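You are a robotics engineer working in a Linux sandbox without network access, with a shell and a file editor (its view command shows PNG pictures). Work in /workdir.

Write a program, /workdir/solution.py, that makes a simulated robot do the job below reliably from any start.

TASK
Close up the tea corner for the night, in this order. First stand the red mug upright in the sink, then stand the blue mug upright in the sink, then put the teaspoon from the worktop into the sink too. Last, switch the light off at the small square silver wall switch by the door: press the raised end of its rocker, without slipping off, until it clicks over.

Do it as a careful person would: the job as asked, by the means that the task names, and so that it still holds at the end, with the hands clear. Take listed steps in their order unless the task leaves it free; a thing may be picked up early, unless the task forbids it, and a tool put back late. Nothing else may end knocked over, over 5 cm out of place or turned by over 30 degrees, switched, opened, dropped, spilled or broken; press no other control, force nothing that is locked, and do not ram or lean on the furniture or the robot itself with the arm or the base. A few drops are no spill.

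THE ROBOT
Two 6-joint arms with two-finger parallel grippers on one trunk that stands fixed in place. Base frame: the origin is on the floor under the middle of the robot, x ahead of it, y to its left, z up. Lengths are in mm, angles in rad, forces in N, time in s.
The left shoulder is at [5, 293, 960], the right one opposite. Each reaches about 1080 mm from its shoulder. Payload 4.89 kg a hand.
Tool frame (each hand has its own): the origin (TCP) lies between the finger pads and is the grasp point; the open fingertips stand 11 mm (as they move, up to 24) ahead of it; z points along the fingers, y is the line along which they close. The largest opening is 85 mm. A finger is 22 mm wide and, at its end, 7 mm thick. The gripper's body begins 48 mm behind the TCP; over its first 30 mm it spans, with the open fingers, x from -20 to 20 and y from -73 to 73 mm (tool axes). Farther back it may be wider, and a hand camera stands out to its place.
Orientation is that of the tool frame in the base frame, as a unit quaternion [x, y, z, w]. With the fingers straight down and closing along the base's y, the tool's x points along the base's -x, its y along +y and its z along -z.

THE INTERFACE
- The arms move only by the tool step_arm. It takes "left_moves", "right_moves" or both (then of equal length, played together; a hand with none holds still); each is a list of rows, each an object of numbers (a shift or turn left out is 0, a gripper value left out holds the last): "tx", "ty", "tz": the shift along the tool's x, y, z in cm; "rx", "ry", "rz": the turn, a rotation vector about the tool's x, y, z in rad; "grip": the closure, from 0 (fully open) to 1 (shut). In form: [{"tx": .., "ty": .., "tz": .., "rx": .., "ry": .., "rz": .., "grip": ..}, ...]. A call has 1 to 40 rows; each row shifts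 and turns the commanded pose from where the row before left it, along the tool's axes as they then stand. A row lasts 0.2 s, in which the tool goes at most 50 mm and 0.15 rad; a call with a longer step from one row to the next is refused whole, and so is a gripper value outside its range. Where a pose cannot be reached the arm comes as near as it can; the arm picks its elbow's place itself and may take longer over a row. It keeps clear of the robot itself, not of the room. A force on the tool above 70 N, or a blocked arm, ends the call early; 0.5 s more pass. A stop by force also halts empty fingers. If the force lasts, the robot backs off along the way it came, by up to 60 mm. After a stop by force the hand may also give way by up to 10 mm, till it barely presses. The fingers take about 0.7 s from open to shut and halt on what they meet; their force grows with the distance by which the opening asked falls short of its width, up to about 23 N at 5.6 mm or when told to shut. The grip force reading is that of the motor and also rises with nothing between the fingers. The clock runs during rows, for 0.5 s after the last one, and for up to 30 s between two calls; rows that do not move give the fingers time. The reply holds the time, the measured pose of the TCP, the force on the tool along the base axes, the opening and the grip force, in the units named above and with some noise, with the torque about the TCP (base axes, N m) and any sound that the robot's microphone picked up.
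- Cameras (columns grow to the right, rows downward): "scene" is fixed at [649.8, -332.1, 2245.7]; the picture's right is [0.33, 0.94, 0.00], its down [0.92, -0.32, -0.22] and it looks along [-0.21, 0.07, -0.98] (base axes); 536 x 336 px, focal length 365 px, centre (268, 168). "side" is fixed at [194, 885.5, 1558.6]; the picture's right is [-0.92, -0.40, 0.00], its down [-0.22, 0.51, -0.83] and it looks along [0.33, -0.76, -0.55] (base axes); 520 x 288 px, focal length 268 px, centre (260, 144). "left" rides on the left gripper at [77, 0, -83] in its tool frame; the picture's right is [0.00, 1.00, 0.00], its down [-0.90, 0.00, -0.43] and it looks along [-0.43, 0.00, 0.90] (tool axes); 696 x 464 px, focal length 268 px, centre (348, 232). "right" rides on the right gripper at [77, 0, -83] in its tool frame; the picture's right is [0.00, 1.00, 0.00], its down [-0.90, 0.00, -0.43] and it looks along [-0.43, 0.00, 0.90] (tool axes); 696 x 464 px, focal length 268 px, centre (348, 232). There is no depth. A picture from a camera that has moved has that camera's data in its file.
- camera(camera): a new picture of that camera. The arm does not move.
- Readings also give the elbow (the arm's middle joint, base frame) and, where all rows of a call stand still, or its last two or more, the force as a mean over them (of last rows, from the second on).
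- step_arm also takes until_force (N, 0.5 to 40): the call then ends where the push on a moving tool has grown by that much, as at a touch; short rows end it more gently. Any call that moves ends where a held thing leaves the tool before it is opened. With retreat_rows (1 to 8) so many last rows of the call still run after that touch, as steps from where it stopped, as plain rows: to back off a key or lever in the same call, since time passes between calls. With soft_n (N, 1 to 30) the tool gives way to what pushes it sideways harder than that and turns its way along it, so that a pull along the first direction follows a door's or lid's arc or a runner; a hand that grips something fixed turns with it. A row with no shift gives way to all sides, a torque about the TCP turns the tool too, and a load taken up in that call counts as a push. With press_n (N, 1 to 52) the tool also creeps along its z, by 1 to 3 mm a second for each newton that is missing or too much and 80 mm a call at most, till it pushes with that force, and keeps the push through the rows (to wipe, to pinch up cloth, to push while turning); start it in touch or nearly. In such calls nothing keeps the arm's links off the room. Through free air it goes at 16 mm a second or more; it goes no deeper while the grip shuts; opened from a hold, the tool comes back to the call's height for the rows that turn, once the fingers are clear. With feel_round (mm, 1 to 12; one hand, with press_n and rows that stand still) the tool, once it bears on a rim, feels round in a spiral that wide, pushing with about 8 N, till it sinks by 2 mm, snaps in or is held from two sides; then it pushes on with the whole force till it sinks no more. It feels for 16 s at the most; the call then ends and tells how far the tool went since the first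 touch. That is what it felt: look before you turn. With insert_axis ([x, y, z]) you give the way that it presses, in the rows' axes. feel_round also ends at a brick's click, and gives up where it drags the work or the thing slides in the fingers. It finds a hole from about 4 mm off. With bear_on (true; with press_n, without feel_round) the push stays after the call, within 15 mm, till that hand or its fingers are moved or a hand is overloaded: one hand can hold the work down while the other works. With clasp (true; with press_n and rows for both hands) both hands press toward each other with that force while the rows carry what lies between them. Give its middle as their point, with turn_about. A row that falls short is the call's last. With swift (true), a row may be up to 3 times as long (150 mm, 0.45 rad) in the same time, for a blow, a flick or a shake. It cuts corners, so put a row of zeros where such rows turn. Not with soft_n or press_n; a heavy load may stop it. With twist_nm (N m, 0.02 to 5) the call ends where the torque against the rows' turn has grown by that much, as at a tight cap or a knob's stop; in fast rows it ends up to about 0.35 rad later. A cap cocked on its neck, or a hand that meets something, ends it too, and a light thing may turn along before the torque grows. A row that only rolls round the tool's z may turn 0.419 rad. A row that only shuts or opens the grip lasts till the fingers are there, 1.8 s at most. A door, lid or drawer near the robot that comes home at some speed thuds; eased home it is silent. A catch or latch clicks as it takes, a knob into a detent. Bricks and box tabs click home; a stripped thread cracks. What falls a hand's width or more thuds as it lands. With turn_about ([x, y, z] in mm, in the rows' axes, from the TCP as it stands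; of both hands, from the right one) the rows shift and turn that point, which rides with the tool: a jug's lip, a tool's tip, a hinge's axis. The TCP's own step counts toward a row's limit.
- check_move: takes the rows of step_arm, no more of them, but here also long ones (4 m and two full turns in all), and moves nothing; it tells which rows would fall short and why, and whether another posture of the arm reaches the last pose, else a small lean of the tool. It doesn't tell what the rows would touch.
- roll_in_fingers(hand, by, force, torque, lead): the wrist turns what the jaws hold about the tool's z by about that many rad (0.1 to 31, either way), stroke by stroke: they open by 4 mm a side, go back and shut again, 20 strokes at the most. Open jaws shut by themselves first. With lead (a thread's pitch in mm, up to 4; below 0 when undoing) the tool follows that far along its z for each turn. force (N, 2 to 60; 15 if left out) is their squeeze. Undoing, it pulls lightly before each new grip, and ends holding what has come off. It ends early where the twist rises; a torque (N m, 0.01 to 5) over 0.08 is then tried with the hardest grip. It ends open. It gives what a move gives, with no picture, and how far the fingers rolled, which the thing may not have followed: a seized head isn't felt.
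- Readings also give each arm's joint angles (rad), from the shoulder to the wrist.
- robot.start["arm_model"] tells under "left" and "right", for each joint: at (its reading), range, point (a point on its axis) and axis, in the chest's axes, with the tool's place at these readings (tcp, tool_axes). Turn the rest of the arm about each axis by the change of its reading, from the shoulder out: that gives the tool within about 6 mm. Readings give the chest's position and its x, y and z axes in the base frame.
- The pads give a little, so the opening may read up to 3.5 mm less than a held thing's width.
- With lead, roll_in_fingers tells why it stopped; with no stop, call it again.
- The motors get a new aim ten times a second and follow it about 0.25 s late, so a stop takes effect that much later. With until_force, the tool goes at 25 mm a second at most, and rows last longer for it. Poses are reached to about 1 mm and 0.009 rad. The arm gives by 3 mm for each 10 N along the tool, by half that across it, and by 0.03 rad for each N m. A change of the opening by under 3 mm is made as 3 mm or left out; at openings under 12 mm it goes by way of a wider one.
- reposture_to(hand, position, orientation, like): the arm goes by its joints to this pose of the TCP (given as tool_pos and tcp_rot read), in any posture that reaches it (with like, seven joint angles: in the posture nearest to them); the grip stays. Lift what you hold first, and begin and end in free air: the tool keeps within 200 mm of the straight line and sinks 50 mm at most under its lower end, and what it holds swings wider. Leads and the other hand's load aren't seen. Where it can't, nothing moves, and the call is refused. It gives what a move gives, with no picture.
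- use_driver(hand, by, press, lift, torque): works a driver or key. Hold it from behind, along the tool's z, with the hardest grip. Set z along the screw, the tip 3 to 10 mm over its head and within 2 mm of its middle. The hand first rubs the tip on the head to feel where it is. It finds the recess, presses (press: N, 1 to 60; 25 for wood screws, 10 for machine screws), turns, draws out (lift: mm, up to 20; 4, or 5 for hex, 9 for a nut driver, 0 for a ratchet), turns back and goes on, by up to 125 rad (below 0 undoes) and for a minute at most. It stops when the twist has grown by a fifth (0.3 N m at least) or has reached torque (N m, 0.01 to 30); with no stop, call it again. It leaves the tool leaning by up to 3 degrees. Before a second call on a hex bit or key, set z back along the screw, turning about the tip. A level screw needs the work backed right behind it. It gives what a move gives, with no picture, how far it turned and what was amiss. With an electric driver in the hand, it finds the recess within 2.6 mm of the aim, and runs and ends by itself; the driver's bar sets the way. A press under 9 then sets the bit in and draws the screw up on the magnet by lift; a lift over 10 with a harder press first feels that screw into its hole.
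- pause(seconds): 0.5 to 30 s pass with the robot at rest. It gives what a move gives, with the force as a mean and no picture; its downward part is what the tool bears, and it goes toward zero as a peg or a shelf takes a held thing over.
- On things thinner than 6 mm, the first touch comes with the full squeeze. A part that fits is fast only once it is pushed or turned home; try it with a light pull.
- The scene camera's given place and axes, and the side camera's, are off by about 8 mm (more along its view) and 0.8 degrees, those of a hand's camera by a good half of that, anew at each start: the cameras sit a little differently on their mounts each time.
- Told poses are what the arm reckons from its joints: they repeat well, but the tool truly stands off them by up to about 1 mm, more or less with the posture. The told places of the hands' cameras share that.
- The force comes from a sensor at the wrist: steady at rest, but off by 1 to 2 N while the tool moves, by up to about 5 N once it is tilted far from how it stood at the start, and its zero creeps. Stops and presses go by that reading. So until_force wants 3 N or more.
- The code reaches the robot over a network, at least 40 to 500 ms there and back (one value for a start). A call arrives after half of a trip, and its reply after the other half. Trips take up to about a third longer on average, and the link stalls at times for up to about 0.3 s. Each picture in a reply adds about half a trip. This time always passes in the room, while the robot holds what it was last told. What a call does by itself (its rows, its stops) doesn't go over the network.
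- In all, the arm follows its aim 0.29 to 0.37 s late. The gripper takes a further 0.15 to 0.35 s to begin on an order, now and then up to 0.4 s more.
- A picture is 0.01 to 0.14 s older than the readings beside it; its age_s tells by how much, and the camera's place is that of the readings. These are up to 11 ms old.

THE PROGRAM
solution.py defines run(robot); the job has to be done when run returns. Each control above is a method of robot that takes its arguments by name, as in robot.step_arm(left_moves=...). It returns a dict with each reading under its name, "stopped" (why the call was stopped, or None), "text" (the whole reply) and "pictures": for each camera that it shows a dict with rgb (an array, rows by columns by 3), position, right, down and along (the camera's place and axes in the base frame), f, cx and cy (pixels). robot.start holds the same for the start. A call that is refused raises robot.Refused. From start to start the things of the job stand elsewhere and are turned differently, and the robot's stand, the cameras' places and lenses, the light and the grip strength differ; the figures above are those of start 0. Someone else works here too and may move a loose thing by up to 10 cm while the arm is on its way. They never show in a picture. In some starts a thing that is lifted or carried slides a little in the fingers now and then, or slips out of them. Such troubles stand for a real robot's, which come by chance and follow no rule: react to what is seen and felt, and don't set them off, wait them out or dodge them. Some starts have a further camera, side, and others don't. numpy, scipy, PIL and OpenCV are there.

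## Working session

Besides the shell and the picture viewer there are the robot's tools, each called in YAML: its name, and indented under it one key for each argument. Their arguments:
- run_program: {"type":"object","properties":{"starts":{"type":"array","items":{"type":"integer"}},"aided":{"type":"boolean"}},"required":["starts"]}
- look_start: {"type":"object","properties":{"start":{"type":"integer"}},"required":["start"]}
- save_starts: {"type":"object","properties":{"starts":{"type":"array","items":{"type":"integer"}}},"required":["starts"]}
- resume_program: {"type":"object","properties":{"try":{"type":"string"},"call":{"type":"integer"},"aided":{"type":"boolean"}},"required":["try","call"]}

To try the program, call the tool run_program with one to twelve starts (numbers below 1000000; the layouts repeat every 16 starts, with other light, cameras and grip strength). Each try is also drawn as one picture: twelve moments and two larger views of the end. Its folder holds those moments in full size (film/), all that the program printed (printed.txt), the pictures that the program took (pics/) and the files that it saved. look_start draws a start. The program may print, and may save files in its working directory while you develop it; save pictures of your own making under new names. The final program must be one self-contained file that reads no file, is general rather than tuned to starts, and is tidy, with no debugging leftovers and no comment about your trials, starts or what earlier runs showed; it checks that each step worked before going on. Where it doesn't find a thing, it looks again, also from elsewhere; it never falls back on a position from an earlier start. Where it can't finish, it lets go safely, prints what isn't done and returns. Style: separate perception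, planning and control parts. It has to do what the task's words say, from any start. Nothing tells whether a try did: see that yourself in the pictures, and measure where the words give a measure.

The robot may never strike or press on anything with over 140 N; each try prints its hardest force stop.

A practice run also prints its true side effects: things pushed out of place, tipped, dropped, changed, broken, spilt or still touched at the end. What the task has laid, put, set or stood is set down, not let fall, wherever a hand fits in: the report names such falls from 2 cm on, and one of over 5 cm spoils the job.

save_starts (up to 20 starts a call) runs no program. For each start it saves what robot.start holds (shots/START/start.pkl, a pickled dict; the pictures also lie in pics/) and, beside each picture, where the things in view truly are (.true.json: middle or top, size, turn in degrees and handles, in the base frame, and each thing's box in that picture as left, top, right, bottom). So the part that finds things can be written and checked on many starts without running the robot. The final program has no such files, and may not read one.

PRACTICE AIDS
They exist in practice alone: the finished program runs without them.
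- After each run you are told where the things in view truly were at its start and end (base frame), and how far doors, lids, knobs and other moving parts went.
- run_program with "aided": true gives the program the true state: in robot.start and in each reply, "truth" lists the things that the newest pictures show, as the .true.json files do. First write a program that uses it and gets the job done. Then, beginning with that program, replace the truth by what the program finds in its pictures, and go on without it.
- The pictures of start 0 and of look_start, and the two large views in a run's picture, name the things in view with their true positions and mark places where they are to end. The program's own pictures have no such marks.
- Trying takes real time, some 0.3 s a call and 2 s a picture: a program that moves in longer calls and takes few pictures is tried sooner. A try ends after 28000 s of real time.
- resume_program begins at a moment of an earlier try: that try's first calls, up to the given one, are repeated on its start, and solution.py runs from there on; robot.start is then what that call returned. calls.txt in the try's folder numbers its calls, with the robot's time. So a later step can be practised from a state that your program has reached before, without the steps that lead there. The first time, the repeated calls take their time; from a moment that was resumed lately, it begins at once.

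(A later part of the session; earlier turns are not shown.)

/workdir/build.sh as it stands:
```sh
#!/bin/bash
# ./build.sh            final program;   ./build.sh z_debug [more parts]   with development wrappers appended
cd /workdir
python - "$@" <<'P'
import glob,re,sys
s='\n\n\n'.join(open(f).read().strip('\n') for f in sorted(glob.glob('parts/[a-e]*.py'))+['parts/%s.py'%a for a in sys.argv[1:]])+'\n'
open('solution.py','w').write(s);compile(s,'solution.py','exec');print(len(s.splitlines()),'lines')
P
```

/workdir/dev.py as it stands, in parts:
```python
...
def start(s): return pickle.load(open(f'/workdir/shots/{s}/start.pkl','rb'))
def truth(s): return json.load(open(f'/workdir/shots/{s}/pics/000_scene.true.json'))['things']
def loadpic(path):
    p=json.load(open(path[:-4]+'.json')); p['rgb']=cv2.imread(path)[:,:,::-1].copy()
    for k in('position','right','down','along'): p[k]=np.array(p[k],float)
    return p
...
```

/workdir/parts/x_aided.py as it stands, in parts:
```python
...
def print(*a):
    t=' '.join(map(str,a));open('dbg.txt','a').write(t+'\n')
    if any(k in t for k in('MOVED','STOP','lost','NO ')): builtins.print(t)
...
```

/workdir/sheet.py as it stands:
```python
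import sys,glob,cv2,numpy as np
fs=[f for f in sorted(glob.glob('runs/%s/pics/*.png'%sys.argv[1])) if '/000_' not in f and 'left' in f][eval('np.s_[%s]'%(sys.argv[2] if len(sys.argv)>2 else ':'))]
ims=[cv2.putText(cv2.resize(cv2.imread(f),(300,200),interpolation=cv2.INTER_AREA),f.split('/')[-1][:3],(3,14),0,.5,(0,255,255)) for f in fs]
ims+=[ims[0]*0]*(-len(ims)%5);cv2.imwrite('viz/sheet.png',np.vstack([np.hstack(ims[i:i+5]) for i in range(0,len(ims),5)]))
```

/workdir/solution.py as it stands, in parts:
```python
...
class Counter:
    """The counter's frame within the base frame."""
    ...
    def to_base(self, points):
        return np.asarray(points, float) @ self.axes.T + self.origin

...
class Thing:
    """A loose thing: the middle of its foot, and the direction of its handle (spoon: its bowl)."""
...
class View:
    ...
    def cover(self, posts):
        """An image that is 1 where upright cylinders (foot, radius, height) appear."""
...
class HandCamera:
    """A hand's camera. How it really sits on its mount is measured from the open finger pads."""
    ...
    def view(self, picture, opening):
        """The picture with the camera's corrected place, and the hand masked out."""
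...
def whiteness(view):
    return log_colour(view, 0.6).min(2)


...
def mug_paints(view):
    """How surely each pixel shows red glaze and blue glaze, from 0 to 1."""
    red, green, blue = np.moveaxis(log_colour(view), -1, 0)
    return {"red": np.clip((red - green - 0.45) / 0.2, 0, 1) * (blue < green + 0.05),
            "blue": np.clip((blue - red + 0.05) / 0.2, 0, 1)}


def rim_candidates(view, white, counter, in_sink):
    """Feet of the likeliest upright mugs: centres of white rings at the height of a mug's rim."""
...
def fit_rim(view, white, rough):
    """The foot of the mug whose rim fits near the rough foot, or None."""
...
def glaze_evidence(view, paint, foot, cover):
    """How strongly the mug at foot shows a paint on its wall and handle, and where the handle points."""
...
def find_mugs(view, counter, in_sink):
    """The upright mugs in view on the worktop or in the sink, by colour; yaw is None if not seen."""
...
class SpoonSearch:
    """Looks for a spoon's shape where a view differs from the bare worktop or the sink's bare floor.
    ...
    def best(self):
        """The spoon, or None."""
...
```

```bash
cd /workdir; python -c "
import random;random.seed(5);print([16*random.randrange(100,60000)+k for k in (0,1,2,3,6,7,8,9,11,13,14,15)])"
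```

```text
[654752, 269441, 779410, 377539, 835414, 725591, 883992, 777433, 685307, 557389, 32014, 882783]
```

run_program:
  starts: [654832,269441,779186,377539,835382,725623,883736,990009,777611,685469,557390,32015]

```text
start 654832: the program ran to its end; ended at 170 s after 91 calls; force stops 0; side effects: none; picture: runs/023_start654832/film.png
truly, at the start (base frame, mm): mug middle [478.0, 242.0, 957.0], turned 35.0 degrees; sink bowl inside top [711.0, -105.0, 740.0], turned -90.0 degrees; mug middle [685.0, 287.0, 957.0], turned 160.0 degrees; teaspoon middle [493.0, 508.0, 917.0], turned 78.0 degrees; door light switch rocker middle [510.0, -836.0, 1243.0], turned to 7.0 degrees (shut -7.0, open 7.0)
truly, at the end (base frame, mm): mug middle [630.0, -216.0, 787.0], turned -63.0 degrees; sink bowl inside top [711.0, -105.0, 740.0], turned -90.0 degrees; mug middle [610.0, -83.0, 787.0], turned 65.0 degrees; teaspoon middle [725.0, 19.0, 747.0], turned -1.0 degrees; door light switch rocker middle [510.0, -836.0, 1243.0], turned to -7.0 degrees (shut -7.0, open 7.0)
truly, parts that move: door light switch rocker turns from -7 (shut) to 7 (open) degrees: 7 at the start, -7 to 7 on the way, -7 at the end; kettle lid turns from 0 (shut) to 82 (open) degrees: -0 at the start, -0 to -0 on the way, -0 at the end; kettle switch turns from 0 (shut) to 14 (open) degrees: 0 at the start, 0 to 0 on the way, 0 at the end; tap spout turns from 0 (shut) to 60 (open) degrees: 0 at the start, 0 to 0 on the way, 0 at the end; tap lever turns from 0 (shut) to 40 (open) degrees: 0 at the start, 0 to 0 on the way, 0 at the end; top tea counter drawer slides from 0 (shut) to 475 (open) mm: 0 at the start, 0 to 0 on the way, 0 at the end; right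 tea counter sink cupboard door turns from 0 (shut) to 94 (open) degrees: 0 at the start, 0 to 0 on the way, 0 at the end; second tea counter drawer slides from 0 (shut) to 475 (open) mm: 0 at the start, 0 to 0 on the way, 0 at the end
Both mugs stand in the sink, the teaspoon lies in it, and the light is off.

start 269441: the program ran to its end; ended at 191 s after 95 calls; force stops 0; side effects: none; picture: runs/023_start269441/film.png
truly, at the start (base frame, mm): mug middle [559.0, 218.0, 957.0], turned -147.0 degrees; sink bowl inside top [811.0, -155.0, 740.0], turned -90.0 degrees; mug middle [794.0, 159.0, 957.0], turned -95.0 degrees; teaspoon middle [657.0, 459.0, 917.0], turned 145.0 degrees; door light switch rocker middle [610.0, -886.0, 1243.0], turned to 7.0 degrees (shut -7.0, open 7.0)
truly, at the end (base frame, mm): mug middle [726.0, -241.0, 787.0], turned -148.0 degrees; sink bowl inside top [811.0, -155.0, 740.0], turned -90.0 degrees; mug middle [711.0, -143.0, 787.0], turned -128.0 degrees; teaspoon middle [800.0, -30.0, 747.0], turned 160.0 degrees; door light switch rocker middle [610.0, -886.0, 1243.0], turned to -7.0 degrees (shut -7.0, open 7.0)
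truly, parts that move: door light switch rocker turns from -7 (shut) to 7 (open) degrees: 7 at the start, -7 to 7 on the way, -7 at the end; kettle lid turns from 0 (shut) to 82 (open) degrees: -0 at the start, -0 to -0 on the way, -0 at the end; kettle switch turns from 0 (shut) to 14 (open) degrees: 0 at the start, 0 to 0 on the way, 0 at the end; tap spout turns from 0 (shut) to 60 (open) degrees: 0 at the start, 0 to 0 on the way, 0 at the end; tap lever turns from 0 (shut) to 40 (open) degrees: 0 at the start, 0 to 0 on the way, 0 at the end; top tea counter drawer slides from 0 (shut) to 475 (open) mm: 0 at the start, 0 to 0 on the way, 0 at the end; second tea counter drawer slides from 0 (shut) to 475 (open) mm: 0 at the start, 0 to 0 on the way, 0 at the end; third tea counter drawer slides from 0 (shut) to 475 (open) mm: 0 at the start, 0 to 0 on the way, 0 at the end
Both mugs stand in the sink, the teaspoon lies in it, and the light is off.

start 779186: the program ran to its end; ended at 202 s after 97 calls; force stops 0; side effects: none; picture: runs/023_start779186/film.png
truly, at the start (base frame, mm): mug middle [479.0, 129.0, 957.0], turned 34.0 degrees; sink bowl inside top [711.0, -205.0, 740.0], turned -90.0 degrees; mug middle [726.0, 143.0, 957.0], turned 112.0 degrees; teaspoon middle [490.0, 355.0, 917.0], turned -18.0 degrees; door light switch rocker middle [510.0, -936.0, 1243.0], turned to 7.0 degrees (shut -7.0, open 7.0)
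truly, at the end (base frame, mm): mug middle [638.0, -307.0, 787.0], turned -21.0 degrees; sink bowl inside top [711.0, -205.0, 740.0], turned -90.0 degrees; mug middle [618.0, -171.0, 787.0], turned 32.0 degrees; teaspoon middle [739.0, -81.0, 747.0], turned 0.0 degrees; door light switch rocker middle [510.0, -936.0, 1243.0], turned to -7.0 degrees (shut -7.0, open 7.0)
truly, parts that move: door light switch rocker turns from -7 (shut) to 7 (open) degrees: 7 at the start, -7 to 7 on the way, -7 at the end; kettle lid turns from 0 (shut) to 82 (open) degrees: -0 at the start, -0 to -0 on the way, -0 at the end; kettle switch turns from 0 (shut) to 14 (open) degrees: 0 at the start, 0 to 0 on the way, 0 at the end; tap spout turns from 0 (shut) to 60 (open) degrees: 0 at the start, 0 to 0 on the way, 0 at the end; tap lever turns from 0 (shut) to 40 (open) degrees: 0 at the start, 0 to 0 on the way, 0 at the end; top tea counter drawer slides from 0 (shut) to 475 (open) mm: 0 at the start, 0 to 0 on the way, 0 at the end; second tea counter drawer slides from 0 (shut) to 475 (open) mm: 0 at the start, 0 to 0 on the way, 0 at the end; right tea counter sink cupboard door turns from 0 (shut) to 94 (open) degrees: 0 at the start, 0 to 0 on the way, 0 at the end
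Both mugs stand in the sink, the teaspoon lies in it, and the light is off.

start 377539: the program ran to its end; ended at 173 s after 91 calls; force stops 0; side effects: none; picture: runs/023_start377539/film.png
truly, at the start (base frame, mm): mug middle [546.0, 135.0, 957.0], turned -126.0 degrees; sink bowl inside top [711.0, -205.0, 740.0], turned -90.0 degrees; mug middle [720.0, 169.0, 957.0], turned 62.0 degrees; teaspoon middle [420.0, 243.0, 917.0], turned -96.0 degrees; door light switch rocker middle [510.0, -936.0, 1243.0], turned to 7.0 degrees (shut -7.0, open 7.0)
truly, at the end (base frame, mm): mug middle [633.0, -317.0, 787.0], turned -124.0 degrees; sink bowl inside top [711.0, -205.0, 740.0], turned -90.0 degrees; mug middle [639.0, -188.0, 787.0], turned -20.0 degrees; teaspoon middle [718.0, -81.0, 747.0], turned -20.0 degrees; door light switch rocker middle [510.0, -936.0, 1243.0], turned to -7.0 degrees (shut -7.0, open 7.0)
truly, parts that move: door light switch rocker turns from -7 (shut) to 7 (open) degrees: 7 at the start, -7 to 7 on the way, -7 at the end; kettle lid turns from 0 (shut) to 82 (open) degrees: -0 at the start, -0 to -0 on the way, -0 at the end; kettle switch turns from 0 (shut) to 14 (open) degrees: 0 at the start, 0 to 0 on the way, 0 at the end; tap spout turns from 0 (shut) to 60 (open) degrees: 0 at the start, 0 to 0 on the way, 0 at the end; tap lever turns from 0 (shut) to 40 (open) degrees: 0 at the start, 0 to 0 on the way, 0 at the end; top tea counter drawer slides from 0 (shut) to 475 (open) mm: 0 at the start, 0 to 0 on the way, 0 at the end; second tea counter drawer slides from 0 (shut) to 475 (open) mm: 0 at the start, 0 to 0 on the way, 0 at the end; left tea counter sink cupboard door turns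 from 0 (shut) to 94 (open) degrees: 0 at the start, 0 to 0 on the way, 0 at the end
Both mugs stand in the sink, the teaspoon lies in it, and the light is off.

start 835382: the program ran to its end; ended at 160 s after 92 calls; force stops 0; side effects: none; picture: runs/023_start835382/film.png
truly, at the start (base frame, mm): mug middle [540.0, 177.0, 957.0], turned 169.0 degrees; sink bowl inside top [761.0, -205.0, 740.0], turned -90.0 degrees; mug middle [714.0, 174.0, 957.0], turned -175.0 degrees; teaspoon middle [553.0, 473.0, 917.0], turned -19.0 degrees; door light switch rocker middle [560.0, -936.0, 1243.0], turned to 7.0 degrees (shut -7.0, open 7.0)
truly, at the end (base frame, mm): mug middle [675.0, -286.0, 787.0], turned -165.0 degrees; sink bowl inside top [761.0, -205.0, 740.0], turned -90.0 degrees; mug middle [659.0, -169.0, 787.0], turned 142.0 degrees; teaspoon middle [769.0, -80.0, 747.0], turned 0.0 degrees; door light switch rocker middle [560.0, -936.0, 1243.0], turned to -7.0 degrees (shut -7.0, open 7.0)
truly, parts that move: door light switch rocker turns from -7 (shut) to 7 (open) degrees: 7 at the start, -7 to 7 on the way, -7 at the end; kettle lid turns from 0 (shut) to 82 (open) degrees: -0 at the start, -0 to -0 on the way, -0 at the end; kettle switch turns from 0 (shut) to 14 (open) degrees: 0 at the start, 0 to 0 on the way, 0 at the end; tap spout turns from 0 (shut) to 60 (open) degrees: 0 at the start, 0 to 0 on the way, 0 at the end; tap lever turns from 0 (shut) to 40 (open) degrees: 0 at the start, 0 to 0 on the way, 0 at the end; top tea counter drawer slides from 0 (shut) to 475 (open) mm: 0 at the start, 0 to 0 on the way, 0 at the end; second tea counter drawer slides from 0 (shut) to 475 (open) mm: 0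 at the start, 0 to 0 on the way, 0 at the end; left tea counter sink cupboard door turns from 0 (shut) to 94 (open) degrees: 0 at the start, 0 to 0 on the way, 0 at the end
Both mugs stand in the sink, the teaspoon lies in it, and the light is off.

start 725623: the program ran to its end; ended at 176 s after 92 calls; force stops 0; side effects: none; picture: runs/023_start725623/film.png
truly, at the start (base frame, mm): mug middle [627.0, 266.0, 957.0], turned -128.0 degrees; sink bowl inside top [811.0, -105.0, 740.0], turned -90.0 degrees; mug middle [811.0, 242.0, 957.0], turned -7.0 degrees; teaspoon middle [698.0, 420.0, 917.0], turned -100.0 degrees; door light switch rocker middle [610.0, -836.0, 1243.0], turned to 7.0 degrees (shut -7.0, open 7.0)
truly, at the end (base frame, mm): mug middle [733.0, -215.0, 787.0], turned -127.0 degrees; sink bowl inside top [811.0, -105.0, 740.0], turned -90.0 degrees; mug middle [714.0, -97.0, 787.0], turned -121.0 degrees; teaspoon middle [806.0, 18.0, 747.0], turned 179.0 degrees; door light switch rocker middle [610.0, -836.0, 1243.0], turned to -7.0 degrees (shut -7.0, open 7.0)
truly, parts that move: door light switch rocker turns from -7 (shut) to 7 (open) degrees: 7 at the start, -7 to 7 on the way, -7 at the end; kettle lid turns from 0 (shut) to 82 (open) degrees: -0 at the start, -0 to -0 on the way, -0 at the end; kettle switch turns from 0 (shut) to 14 (open) degrees: 0 at the start, 0 to 0 on the way, 0 at the end; tap spout turns from 0 (shut) to 60 (open) degrees: 0 at the start, 0 to 0 on the way, 0 at the end; tap lever turns from 0 (shut) to 40 (open) degrees: 0 at the start, 0 to 0 on the way, 0 at the end; top tea counter drawer slides from 0 (shut) to 475 (open) mm: 0 at the start, 0 to 0 on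 the way, 0 at the end; second tea counter drawer slides from 0 (shut) to 475 (open) mm: 0 at the start, 0 to 0 on the way, 0 at the end; third tea counter drawer slides from 0 (shut) to 475 (open) mm: 0 at the start, 0 to 0 on the way, 0 at the end
Both mugs stand in the sink, the teaspoon lies in it, and the light is off.

start 883736: the program ran to its end; ended at 174 s after 92 calls; force stops 0; side effects: none; picture: runs/023_start883736/film.png
truly, at the start (base frame, mm): mug middle [468.0, 278.0, 957.0], turned -56.0 degrees; sink bowl inside top [711.0, -105.0, 740.0], turned -90.0 degrees; mug middle [715.0, 236.0, 957.0], turned 96.0 degrees; teaspoon middle [507.0, 533.0, 917.0], turned 16.0 degrees; door light switch rocker middle [510.0, -836.0, 1243.0], turned to 7.0 degrees (shut -7.0, open 7.0)
truly, at the end (base frame, mm): mug middle [609.0, -213.0, 787.0], turned -125.0 degrees; sink bowl inside top [711.0, -105.0, 740.0], turned -90.0 degrees; mug middle [609.0, -84.0, 787.0], turned 65.0 degrees; teaspoon middle [698.0, 19.0, 747.0], turned -1.0 degrees; door light switch rocker middle [510.0, -836.0, 1243.0], turned to -7.0 degrees (shut -7.0, open 7.0)
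truly, parts that move: door light switch rocker turns from -7 (shut) to 7 (open) degrees: 7 at the start, -7 to 7 on the way, -7 at the end; kettle lid turns from 0 (shut) to 82 (open) degrees: -0 at the start, -0 to -0 on the way, -0 at the end; kettle switch turns from 0 (shut) to 14 (open) degrees: 0 at the start, 0 to 0 on the way, 0 at the end; tap spout turns from 0 (shut) to 60 (open) degrees: 0 at the start, 0 to 0 on the way, 0 at the end; tap lever turns from 0 (shut) to 40 (open) degrees: 0 at the start, 0 to 0 on the way, 0 at the end; top tea counter drawer slides from 0 (shut) to 475 (open) mm: 0 at the start, 0 to 0 on the way, 0 at the end; second tea counter drawer slides from 0 (shut) to 475 (open) mm: 0 at the start, 0 to 0 on the way, 0 at the end; right tea counter sink cupboard door turns from 0 (shut) to 94 (open) degrees: 0 at the start, 0 to 0 on the way, 0 at the end
Both mugs stand in the sink, the teaspoon lies in it, and the light is off.

start 990009: the program ran to its end; ended at 159 s after 91 calls; force stops 0; side effects: none; picture: runs/023_start990009/film.png
truly, at the start (base frame, mm): mug middle [581.0, 230.0, 957.0], turned -98.0 degrees; sink bowl inside top [761.0, -155.0, 740.0], turned -90.0 degrees; mug middle [704.0, 162.0, 957.0], turned 0.0 degrees; teaspoon middle [483.0, 455.0, 917.0], turned -118.0 degrees; door light switch rocker middle [560.0, -886.0, 1243.0], turned to 7.0 degrees (shut -7.0, open 7.0)
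truly, at the end (base frame, mm): mug middle [682.0, -267.0, 787.0], turned -125.0 degrees; sink bowl inside top [761.0, -155.0, 740.0], turned -90.0 degrees; mug middle [685.0, -145.0, 787.0], turned -54.0 degrees; teaspoon middle [751.0, -31.0, 747.0], turned 159.0 degrees; door light switch rocker middle [560.0, -886.0, 1243.0], turned to -7.0 degrees (shut -7.0, open 7.0)
truly, parts that move: door light switch rocker turns from -7 (shut) to 7 (open) degrees: 7 at the start, -7 to 7 on the way, -7 at the end; kettle lid turns from 0 (shut) to 82 (open) degrees: -0 at the start, -0 to -0 on the way, -0 at the end; kettle switch turns from 0 (shut) to 14 (open) degrees: 0 at the start, 0 to 0 on the way, 0 at the end; tap spout turns from 0 (shut) to 60 (open) degrees: 0 at the start, 0 to 0 on the way, 0 at the end; tap lever turns from 0 (shut) to 40 (open) degrees: 0 at the start, 0 to 0 on the way, 0 at the end; top tea counter drawer slides from 0 (shut) to 475 (open) mm: 0 at the start, 0 to 0 on the way, 0 at the end; second tea counter drawer slides from 0 (shut) to 475 (open) mm: 0 at the start, 0 to 0 on the way, 0 at the end; left tea counter sink cupboard door turns from 0 (shut) to 94 (open) degrees: 0 at the start, 0 to 0 on the way, 0 at the end
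Both mugs stand in the sink, the teaspoon lies in it, and the light is off.

start 777611: the program ran to its end; ended at 165 s after 93 calls; force stops 0; side effects: none; picture: runs/023_start777611/film.png
truly, at the start (base frame, mm): mug middle [649.0, 154.0, 957.0], turned -179.0 degrees; sink bowl inside top [761.0, -155.0, 740.0], turned -90.0 degrees; mug middle [825.0, 171.0, 957.0], turned 76.0 degrees; teaspoon middle [524.0, 490.0, 917.0], turned 8.0 degrees; door light switch rocker middle [560.0, -886.0, 1243.0], turned to 7.0 degrees (shut -7.0, open 7.0)
truly, at the end (base frame, mm): mug middle [681.0, -266.0, 787.0], turned -128.0 degrees; sink bowl inside top [761.0, -155.0, 740.0], turned -90.0 degrees; mug middle [689.0, -135.0, 787.0], turned -21.0 degrees; teaspoon middle [768.0, -31.0, 747.0], turned 0.0 degrees; door light switch rocker middle [560.0, -886.0, 1243.0], turned to -7.0 degrees (shut -7.0, open 7.0)
truly, parts that move: door light switch rocker turns from -7 (shut) to 7 (open) degrees: 7 at the start, -7 to 7 on the way, -7 at the end; kettle lid turns from 0 (shut) to 82 (open) degrees: -0 at the start, -0 to -0 on the way, -0 at the end; kettle switch turns from 0 (shut) to 14 (open) degrees: 0 at the start, 0 to 0 on the way, 0 at the end; tap spout turns from 0 (shut) to 60 (open) degrees: 0 at the start, 0 to 0 on the way, 0 at the end; tap lever turns from 0 (shut) to 40 (open) degrees: 0 at the start, 0 to 0 on the way, 0 at the end; top tea counter drawer slides from 0 (shut) to 475 (open) mm: 0 at the start, 0 to 0 on the way, 0 at the end; second tea counter drawer slides from 0 (shut) to 475 (open) mm: 0 at the start, 0 to 0 on the way, 0 at the end; left tea counter sink cupboard door turns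 from 0 (shut) to 94 (open) degrees: 0 at the start, 0 to 0 on the way, 0 at the end
Both mugs stand in the sink, the teaspoon lies in it, and the light is off.

start 685469: the program ran to its end; ended at 162 s after 91 calls; force stops 0; side effects: none; picture: runs/023_start685469/film.png
truly, at the start (base frame, mm): mug middle [533.0, 264.0, 957.0], turned 88.0 degrees; sink bowl inside top [761.0, -155.0, 740.0], turned -90.0 degrees; mug middle [759.0, 190.0, 957.0], turned 4.0 degrees; teaspoon middle [518.0, 395.0, 917.0], turned 173.0 degrees; door light switch rocker middle [560.0, -886.0, 1243.0], turned to 7.0 degrees (shut -7.0, open 7.0)
truly, at the end (base frame, mm): mug middle [687.0, -257.0, 787.0], turned -21.0 degrees; sink bowl inside top [761.0, -155.0, 740.0], turned -90.0 degrees; mug middle [683.0, -143.0, 787.0], turned -48.0 degrees; teaspoon middle [755.0, -31.0, 747.0], turned 160.0 degrees; door light switch rocker middle [560.0, -886.0, 1243.0], turned to -7.0 degrees (shut -7.0, open 7.0)
truly, parts that move: door light switch rocker turns from -7 (shut) to 7 (open) degrees: 7 at the start, -7 to 7 on the way, -7 at the end; kettle lid turns from 0 (shut) to 82 (open) degrees: -0 at the start, -0 to -0 on the way, -0 at the end; kettle switch turns from 0 (shut) to 14 (open) degrees: 0 at the start, 0 to 0 on the way, 0 at the end; tap spout turns from 0 (shut) to 60 (open) degrees: 0 at the start, 0 to 0 on the way, 0 at the end; tap lever turns from 0 (shut) to 40 (open) degrees: 0 at the start, 0 to 0 on the way, 0 at the end; top tea counter drawer slides from 0 (shut) to 475 (open) mm: 0 at the start, 0 to 0 on the way, 0 at the end; second tea counter drawer slides from 0 (shut) to 475 (open) mm: 0 at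 the start, 0 to 0 on the way, 0 at the end; right tea counter sink cupboard door turns from 0 (shut) to 94 (open) degrees: 0 at the start, 0 to 0 on the way, 0 at the end
Both mugs stand in the sink, the teaspoon lies in it, and the light is off.

start 557390: the program ran to its end; ended at 166 s after 91 calls; force stops 0; side effects: none; picture: runs/023_start557390/film.png
truly, at the start (base frame, mm): mug middle [552.0, 127.0, 957.0], turned 74.0 degrees; sink bowl inside top [761.0, -205.0, 740.0], turned -90.0 degrees; mug middle [751.0, 117.0, 957.0], turned 99.0 degrees; teaspoon middle [614.0, 391.0, 917.0], turned -24.0 degrees; door light switch rocker middle [560.0, -936.0, 1243.0], turned to 7.0 degrees (shut -7.0, open 7.0)
truly, at the end (base frame, mm): mug middle [689.0, -309.0, 787.0], turned -18.0 degrees; sink bowl inside top [761.0, -205.0, 740.0], turned -90.0 degrees; mug middle [659.0, -184.0, 787.0], turned 69.0 degrees; teaspoon middle [747.0, -81.0, 747.0], turned 0.0 degrees; door light switch rocker middle [560.0, -936.0, 1243.0], turned to -7.0 degrees (shut -7.0, open 7.0)
truly, parts that move: door light switch rocker turns from -7 (shut) to 7 (open) degrees: 7 at the start, -7 to 7 on the way, -7 at the end; kettle lid turns from 0 (shut) to 82 (open) degrees: -0 at the start, -0 to -0 on the way, -0 at the end; kettle switch turns from 0 (shut) to 14 (open) degrees: 0 at the start, 0 to 0 on the way, 0 at the end; tap spout turns from 0 (shut) to 60 (open) degrees: 0 at the start, 0 to 0 on the way, 0 at the end; tap lever turns from 0 (shut) to 40 (open) degrees: 0 at the start, 0 to 0 on the way, 0 at the end; top tea counter drawer slides from 0 (shut) to 475 (open) mm: 0 at the start, 0 to 0 on the way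, 0 at the end; right tea counter sink cupboard door turns from 0 (shut) to 94 (open) degrees: 0 at the start, 0 to 0 on the way, 0 at the end; second tea counter drawer slides from 0 (shut) to 475 (open) mm: 0 at the start, 0 to 0 on the way, 0 at the end
Both mugs stand in the sink, the teaspoon lies in it, and the light is off.

start 32015: the program ran to its end; ended at 187 s after 91 calls; force stops 0; side effects: none; picture: runs/023_start32015/film.png
truly, at the start (base frame, mm): mug middle [587.0, 179.0, 957.0], turned -113.0 degrees; sink bowl inside top [761.0, -155.0, 740.0], turned -90.0 degrees; mug middle [894.0, 180.0, 957.0], turned -170.0 degrees; teaspoon middle [688.0, 247.0, 917.0], turned 89.0 degrees; door light switch rocker middle [560.0, -886.0, 1243.0], turned to 7.0 degrees (shut -7.0, open 7.0)
truly, at the end (base frame, mm): mug middle [681.0, -265.0, 787.0], turned -128.0 degrees; sink bowl inside top [761.0, -155.0, 740.0], turned -90.0 degrees; mug middle [679.0, -134.0, 787.0], turned 65.0 degrees; teaspoon middle [750.0, -30.0, 747.0], turned -180.0 degrees; door light switch rocker middle [560.0, -886.0, 1243.0], turned to -7.0 degrees (shut -7.0, open 7.0)
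truly, parts that move: door light switch rocker turns from -7 (shut) to 7 (open) degrees: 7 at the start, -7 to 7 on the way, -7 at the end; kettle lid turns from 0 (shut) to 82 (open) degrees: -0 at the start, -0 to -0 on the way, -0 at the end; kettle switch turns from 0 (shut) to 14 (open) degrees: 0 at the start, 0 to 0 on the way, 0 at the end; tap spout turns from 0 (shut) to 60 (open) degrees: 0 at the start, 0 to 0 on the way, 0 at the end; tap lever turns from 0 (shut) to 40 (open) degrees: 0 at the start, 0 to 0 on the way, 0 at the end; top tea counter drawer slides from 0 (shut) to 475 (open) mm: 0 at the start, 0 to 0 on the way, 0 at the end; second tea counter drawer slides from 0 (shut) to 475 (open) mm: 0 at the start, 0 to 0 on the way, 0 at the end; left tea counter sink cupboard door turns from 0 (shut) to 94 (open) degrees: 0 at the start, 0 to 0 on the way, 0 at the end
Both mugs stand in the sink, the teaspoon lies in it, and the light is off.
```

```bash
cd /workdir; cmp solution.py keep_v4_final.py && python - <<'E'
import glob,cv2,numpy as np,json
ims=[]
for d in sorted(glob.glob('runs/02[23]_*')):
    fs=[f for f in sorted(glob.glob(d+'/pics/*left.png')) if '/000_' not in f];s=d.split('start')[1]
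    ims.append(cv2.putText(cv2.resize(cv2.imread(fs[-1])[70:250,210:480],(210,140),interpolation=cv2.INTER_AREA),s,(3,14),0,.5,(0,255,255)))
    print(s,len(fs),end=' | ')
cv2.imwrite('viz/ends.png',np.vstack([np.hstack(ims[i:i+6]) for i in range(0,24,6)]))
E
```

```text
100 19 | 106 17 | 108 17 | 124 17 | 140 17 | 156 19 | 172 17 | 79 19 | 84 17 | 85 17 | 90 19 | 92 17 | 269441 19 | 32015 17 | 377539 17 | 557390 17 | 654832 17 | 685469 17 | 725623 17 | 777611 17 | 779186 19 | 835382 17 | 883736 17 | 990009 17 | 
```

View /workdir/viz/ends.png

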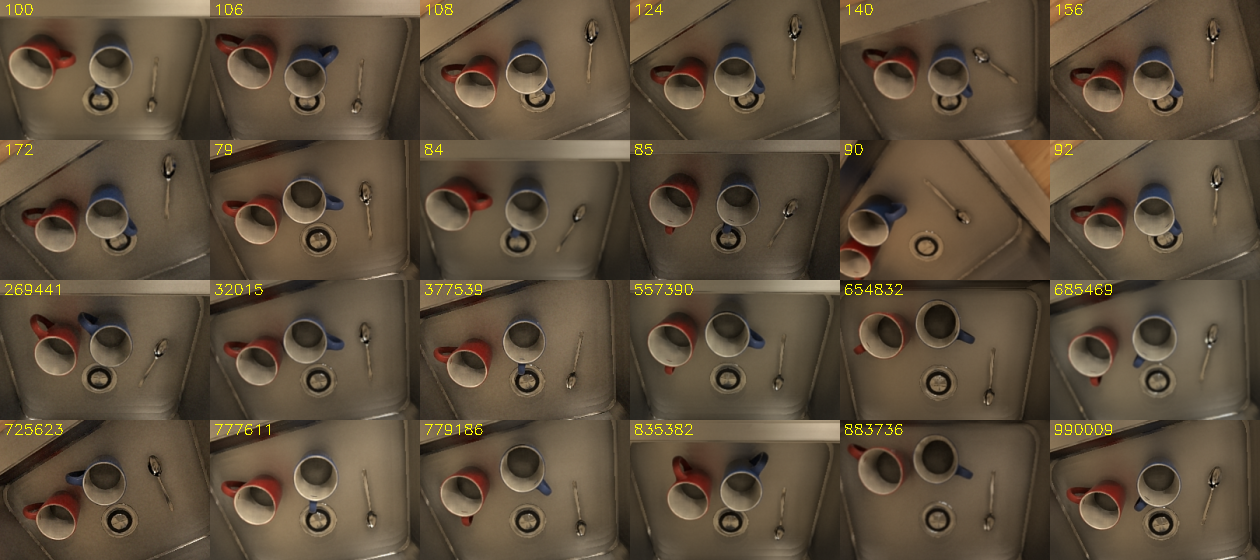

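```bash
cd /workdir && python sheet.py 022_start90; ./build.sh z_debug; cp solution.py dbg_v4.py; cp keep_v4_final.py solution.py; cat > t90.py <<'E'
import glob,dev,sys
exec(open('keep_v4_final.py').read())
import pickle
d='runs/022_start90';fs=[f for f in sorted(glob.glob(d+'/pics/*left.png')) if '/000_' not in f]
st=dev.start(10);st=dict(st,pictures={'left':dev.loadpic(d+'/pics/000_left.png')});cam=HandCamera(st,'left');cam.view(st['pictures']['left'],85)
for f in fs[:2]: cam.view(dev.loadpic(f),85)
c=Counter(np.array([811.,-155,910]),0.)
for f in fs[-5:]:
    v=cam.view(dev.loadpic(f),85);w=whiteness(v);P=mug_paints(v)
    feet=[fit_rim(v,w,r) for r in rim_candidates(v,w,c,True)];ok=[x for x in feet if x is not None];cover=v.cover([(x,39,95) for x in ok])
    print(f[-12:],[None if x is None else (x[:2].round().tolist(),{n:round(float(glaze_evidence(v,p,x,cover)[0]),2) for n,p in P.items()}) for x in feet])
E
python t90.py
```

```text
1552 lines
077_left.png []
092_left.png [([721.0, -253.0], {'red': 1.74, 'blue': 0.0}), ([702.0, -154.0], {'red': 0.0, 'blue': 0.08}), None, None, None]
094_left.png [([721.0, -253.0], {'red': 1.78, 'blue': 0.0}), ([702.0, -155.0], {'red': 0.0, 'blue': 0.08}), None, None, None]
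096_left.png [([721.0, -253.0], {'red': 1.77, 'blue': 0.0}), ([702.0, -154.0], {'red': 0.0, 'blue': 0.09}), None, None, None]
098_left.png [([720.0, -252.0], {'red': 1.59, 'blue': 0.0}), ([701.0, -155.0], {'red': 0.0, 'blue': 1.16}), None, None, None]
```

View /workdir/viz/sheet.png

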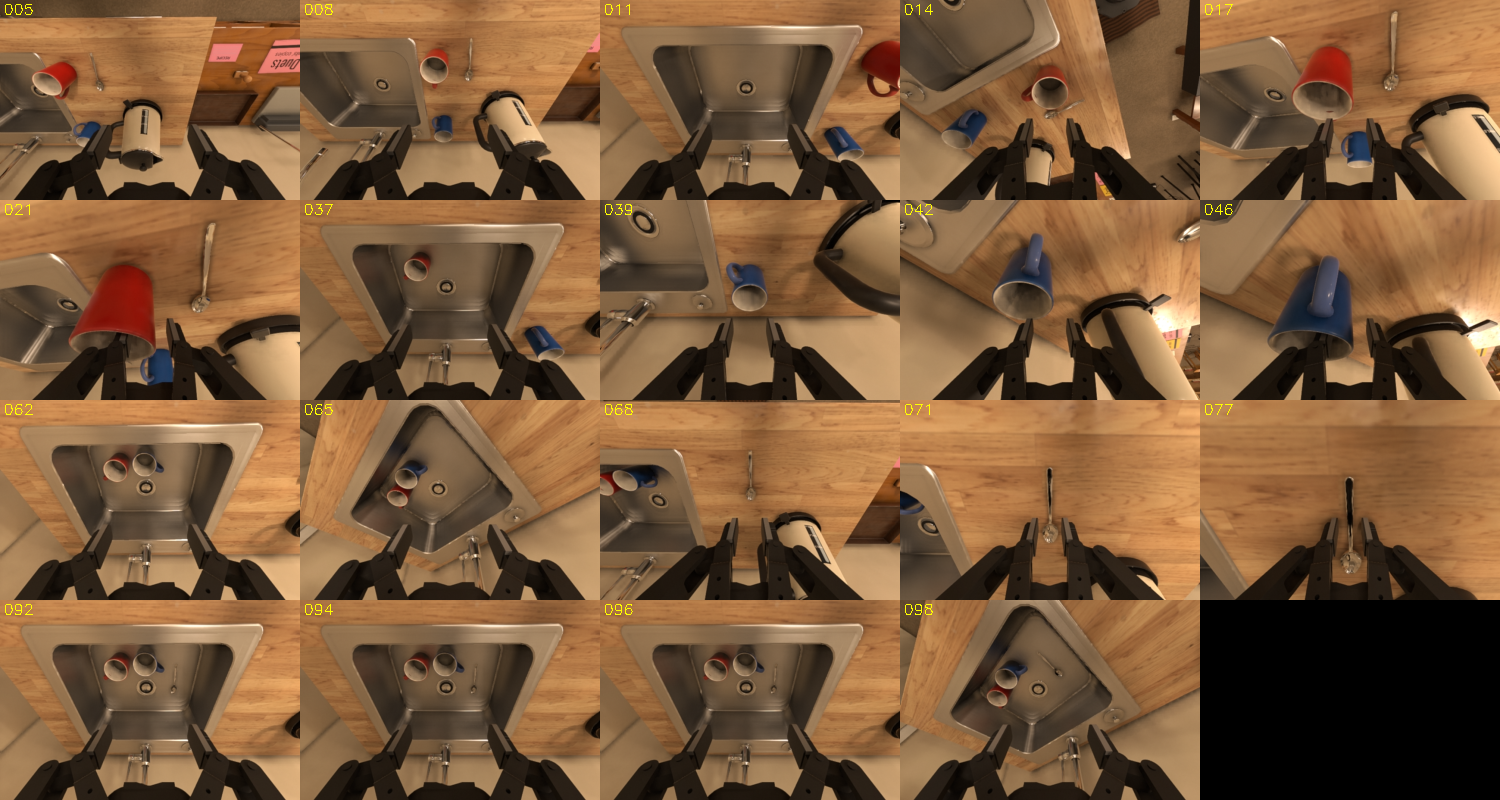

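```bash
cd /workdir && cat > t19.py <<'E'
import glob,dev,sys
exec(open('keep_v4_final.py').read())
for d in ['022_start100','022_start156','022_start79','023_start269441','023_start779186']:
    s=int(d.split('start')[1])%16;d='runs/'+d;fs=[f for f in sorted(glob.glob(d+'/pics/*left.png')) if '/000_' not in f]
    st=dict(dev.start(s),pictures={'left':dev.loadpic(d+'/pics/000_left.png')});cam=HandCamera(st,'left');cam.view(st['pictures']['left'],85)
    for f in fs[:2]: cam.view(dev.loadpic(f),85)
    c=Counter(np.array(dev.truth(s)[1]['top'])+[0,0,170],0.);tr={'red':[],'blue':[],'spoon':[]}
    for f in fs[:-3]:
        v=cam.view(dev.loadpic(f),40);m=find_mugs(v,c,False);sp=SpoonSearch(v,c,False,list(m.values())+[Thing('kettle',c.to_base([55,603,0]),-np.pi/2)]).best()
        for n,t in dict(m,spoon=sp).items():
            if t is not None and (not tr[n] or np.linalg.norm(tr[n][-1][1]-t.foot[:2])>20): tr[n].append((f[-12:-9],t.foot[:2].round()))
    print(d,{n:[(a,b.tolist()) for a,b in x] for n,x in tr.items() if len(x)>1})
E
python t19.py; cmp solution.py keep_v4_final.py && echo "solution.py is the tested final"; grep -nE "open\(|pickle|json|truth|_log|dbg" solution.py; wc -l solution.py
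```

```text
runs/022_start100 {'spoon': [('005', [502.0, 88.0]), ('015', [760.0, 571.0]), ('064', [501.0, 87.0]), ('069', [538.0, 158.0]), ('072', [636.0, 219.0])]}
runs/022_start156 {'red': [('005', [536.0, 137.0]), ('018', [607.0, 202.0])], 'spoon': [('005', [653.0, 459.0]), ('013', [690.0, 299.0]), ('015', [696.0, 340.0]), ('018', [659.0, 459.0]), ('020', [1033.0, 203.0]), ('048', [888.0, 254.0]), ('068', [648.0, 459.0])]}
runs/022_start79 {'red': [('005', [593.0, 206.0]), ('015', [598.0, 265.0])], 'spoon': [('005', [687.0, 256.0]), ('049', [1014.0, 155.0]), ('068', [699.0, 250.0])]}
runs/023_start269441 {'red': [('005', [572.0, 236.0]), ('015', [640.0, 298.0])], 'spoon': [('005', [656.0, 467.0]), ('015', [1025.0, 127.0]), ('020', [504.0, -443.0]), ('024', [790.0, 157.0]), ('064', [1025.0, 174.0]), ('067', [663.0, 467.0])]}
runs/023_start779186 {'red': [('005', [462.0, 117.0]), ('015', [516.0, 135.0])], 'spoon': [('005', [492.0, 353.0]), ('010', [827.0, -518.0]), ('013', [493.0, 352.0]), ('024', [826.0, 198.0]), ('049', [872.0, 130.0]), ('065', [827.0, -518.0]), ('069', [492.0, 354.0]), ('071', [588.0, 412.0]), ('078', [495.0, 353.0])]}
solution.py is the tested final
1510 solution.py
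```

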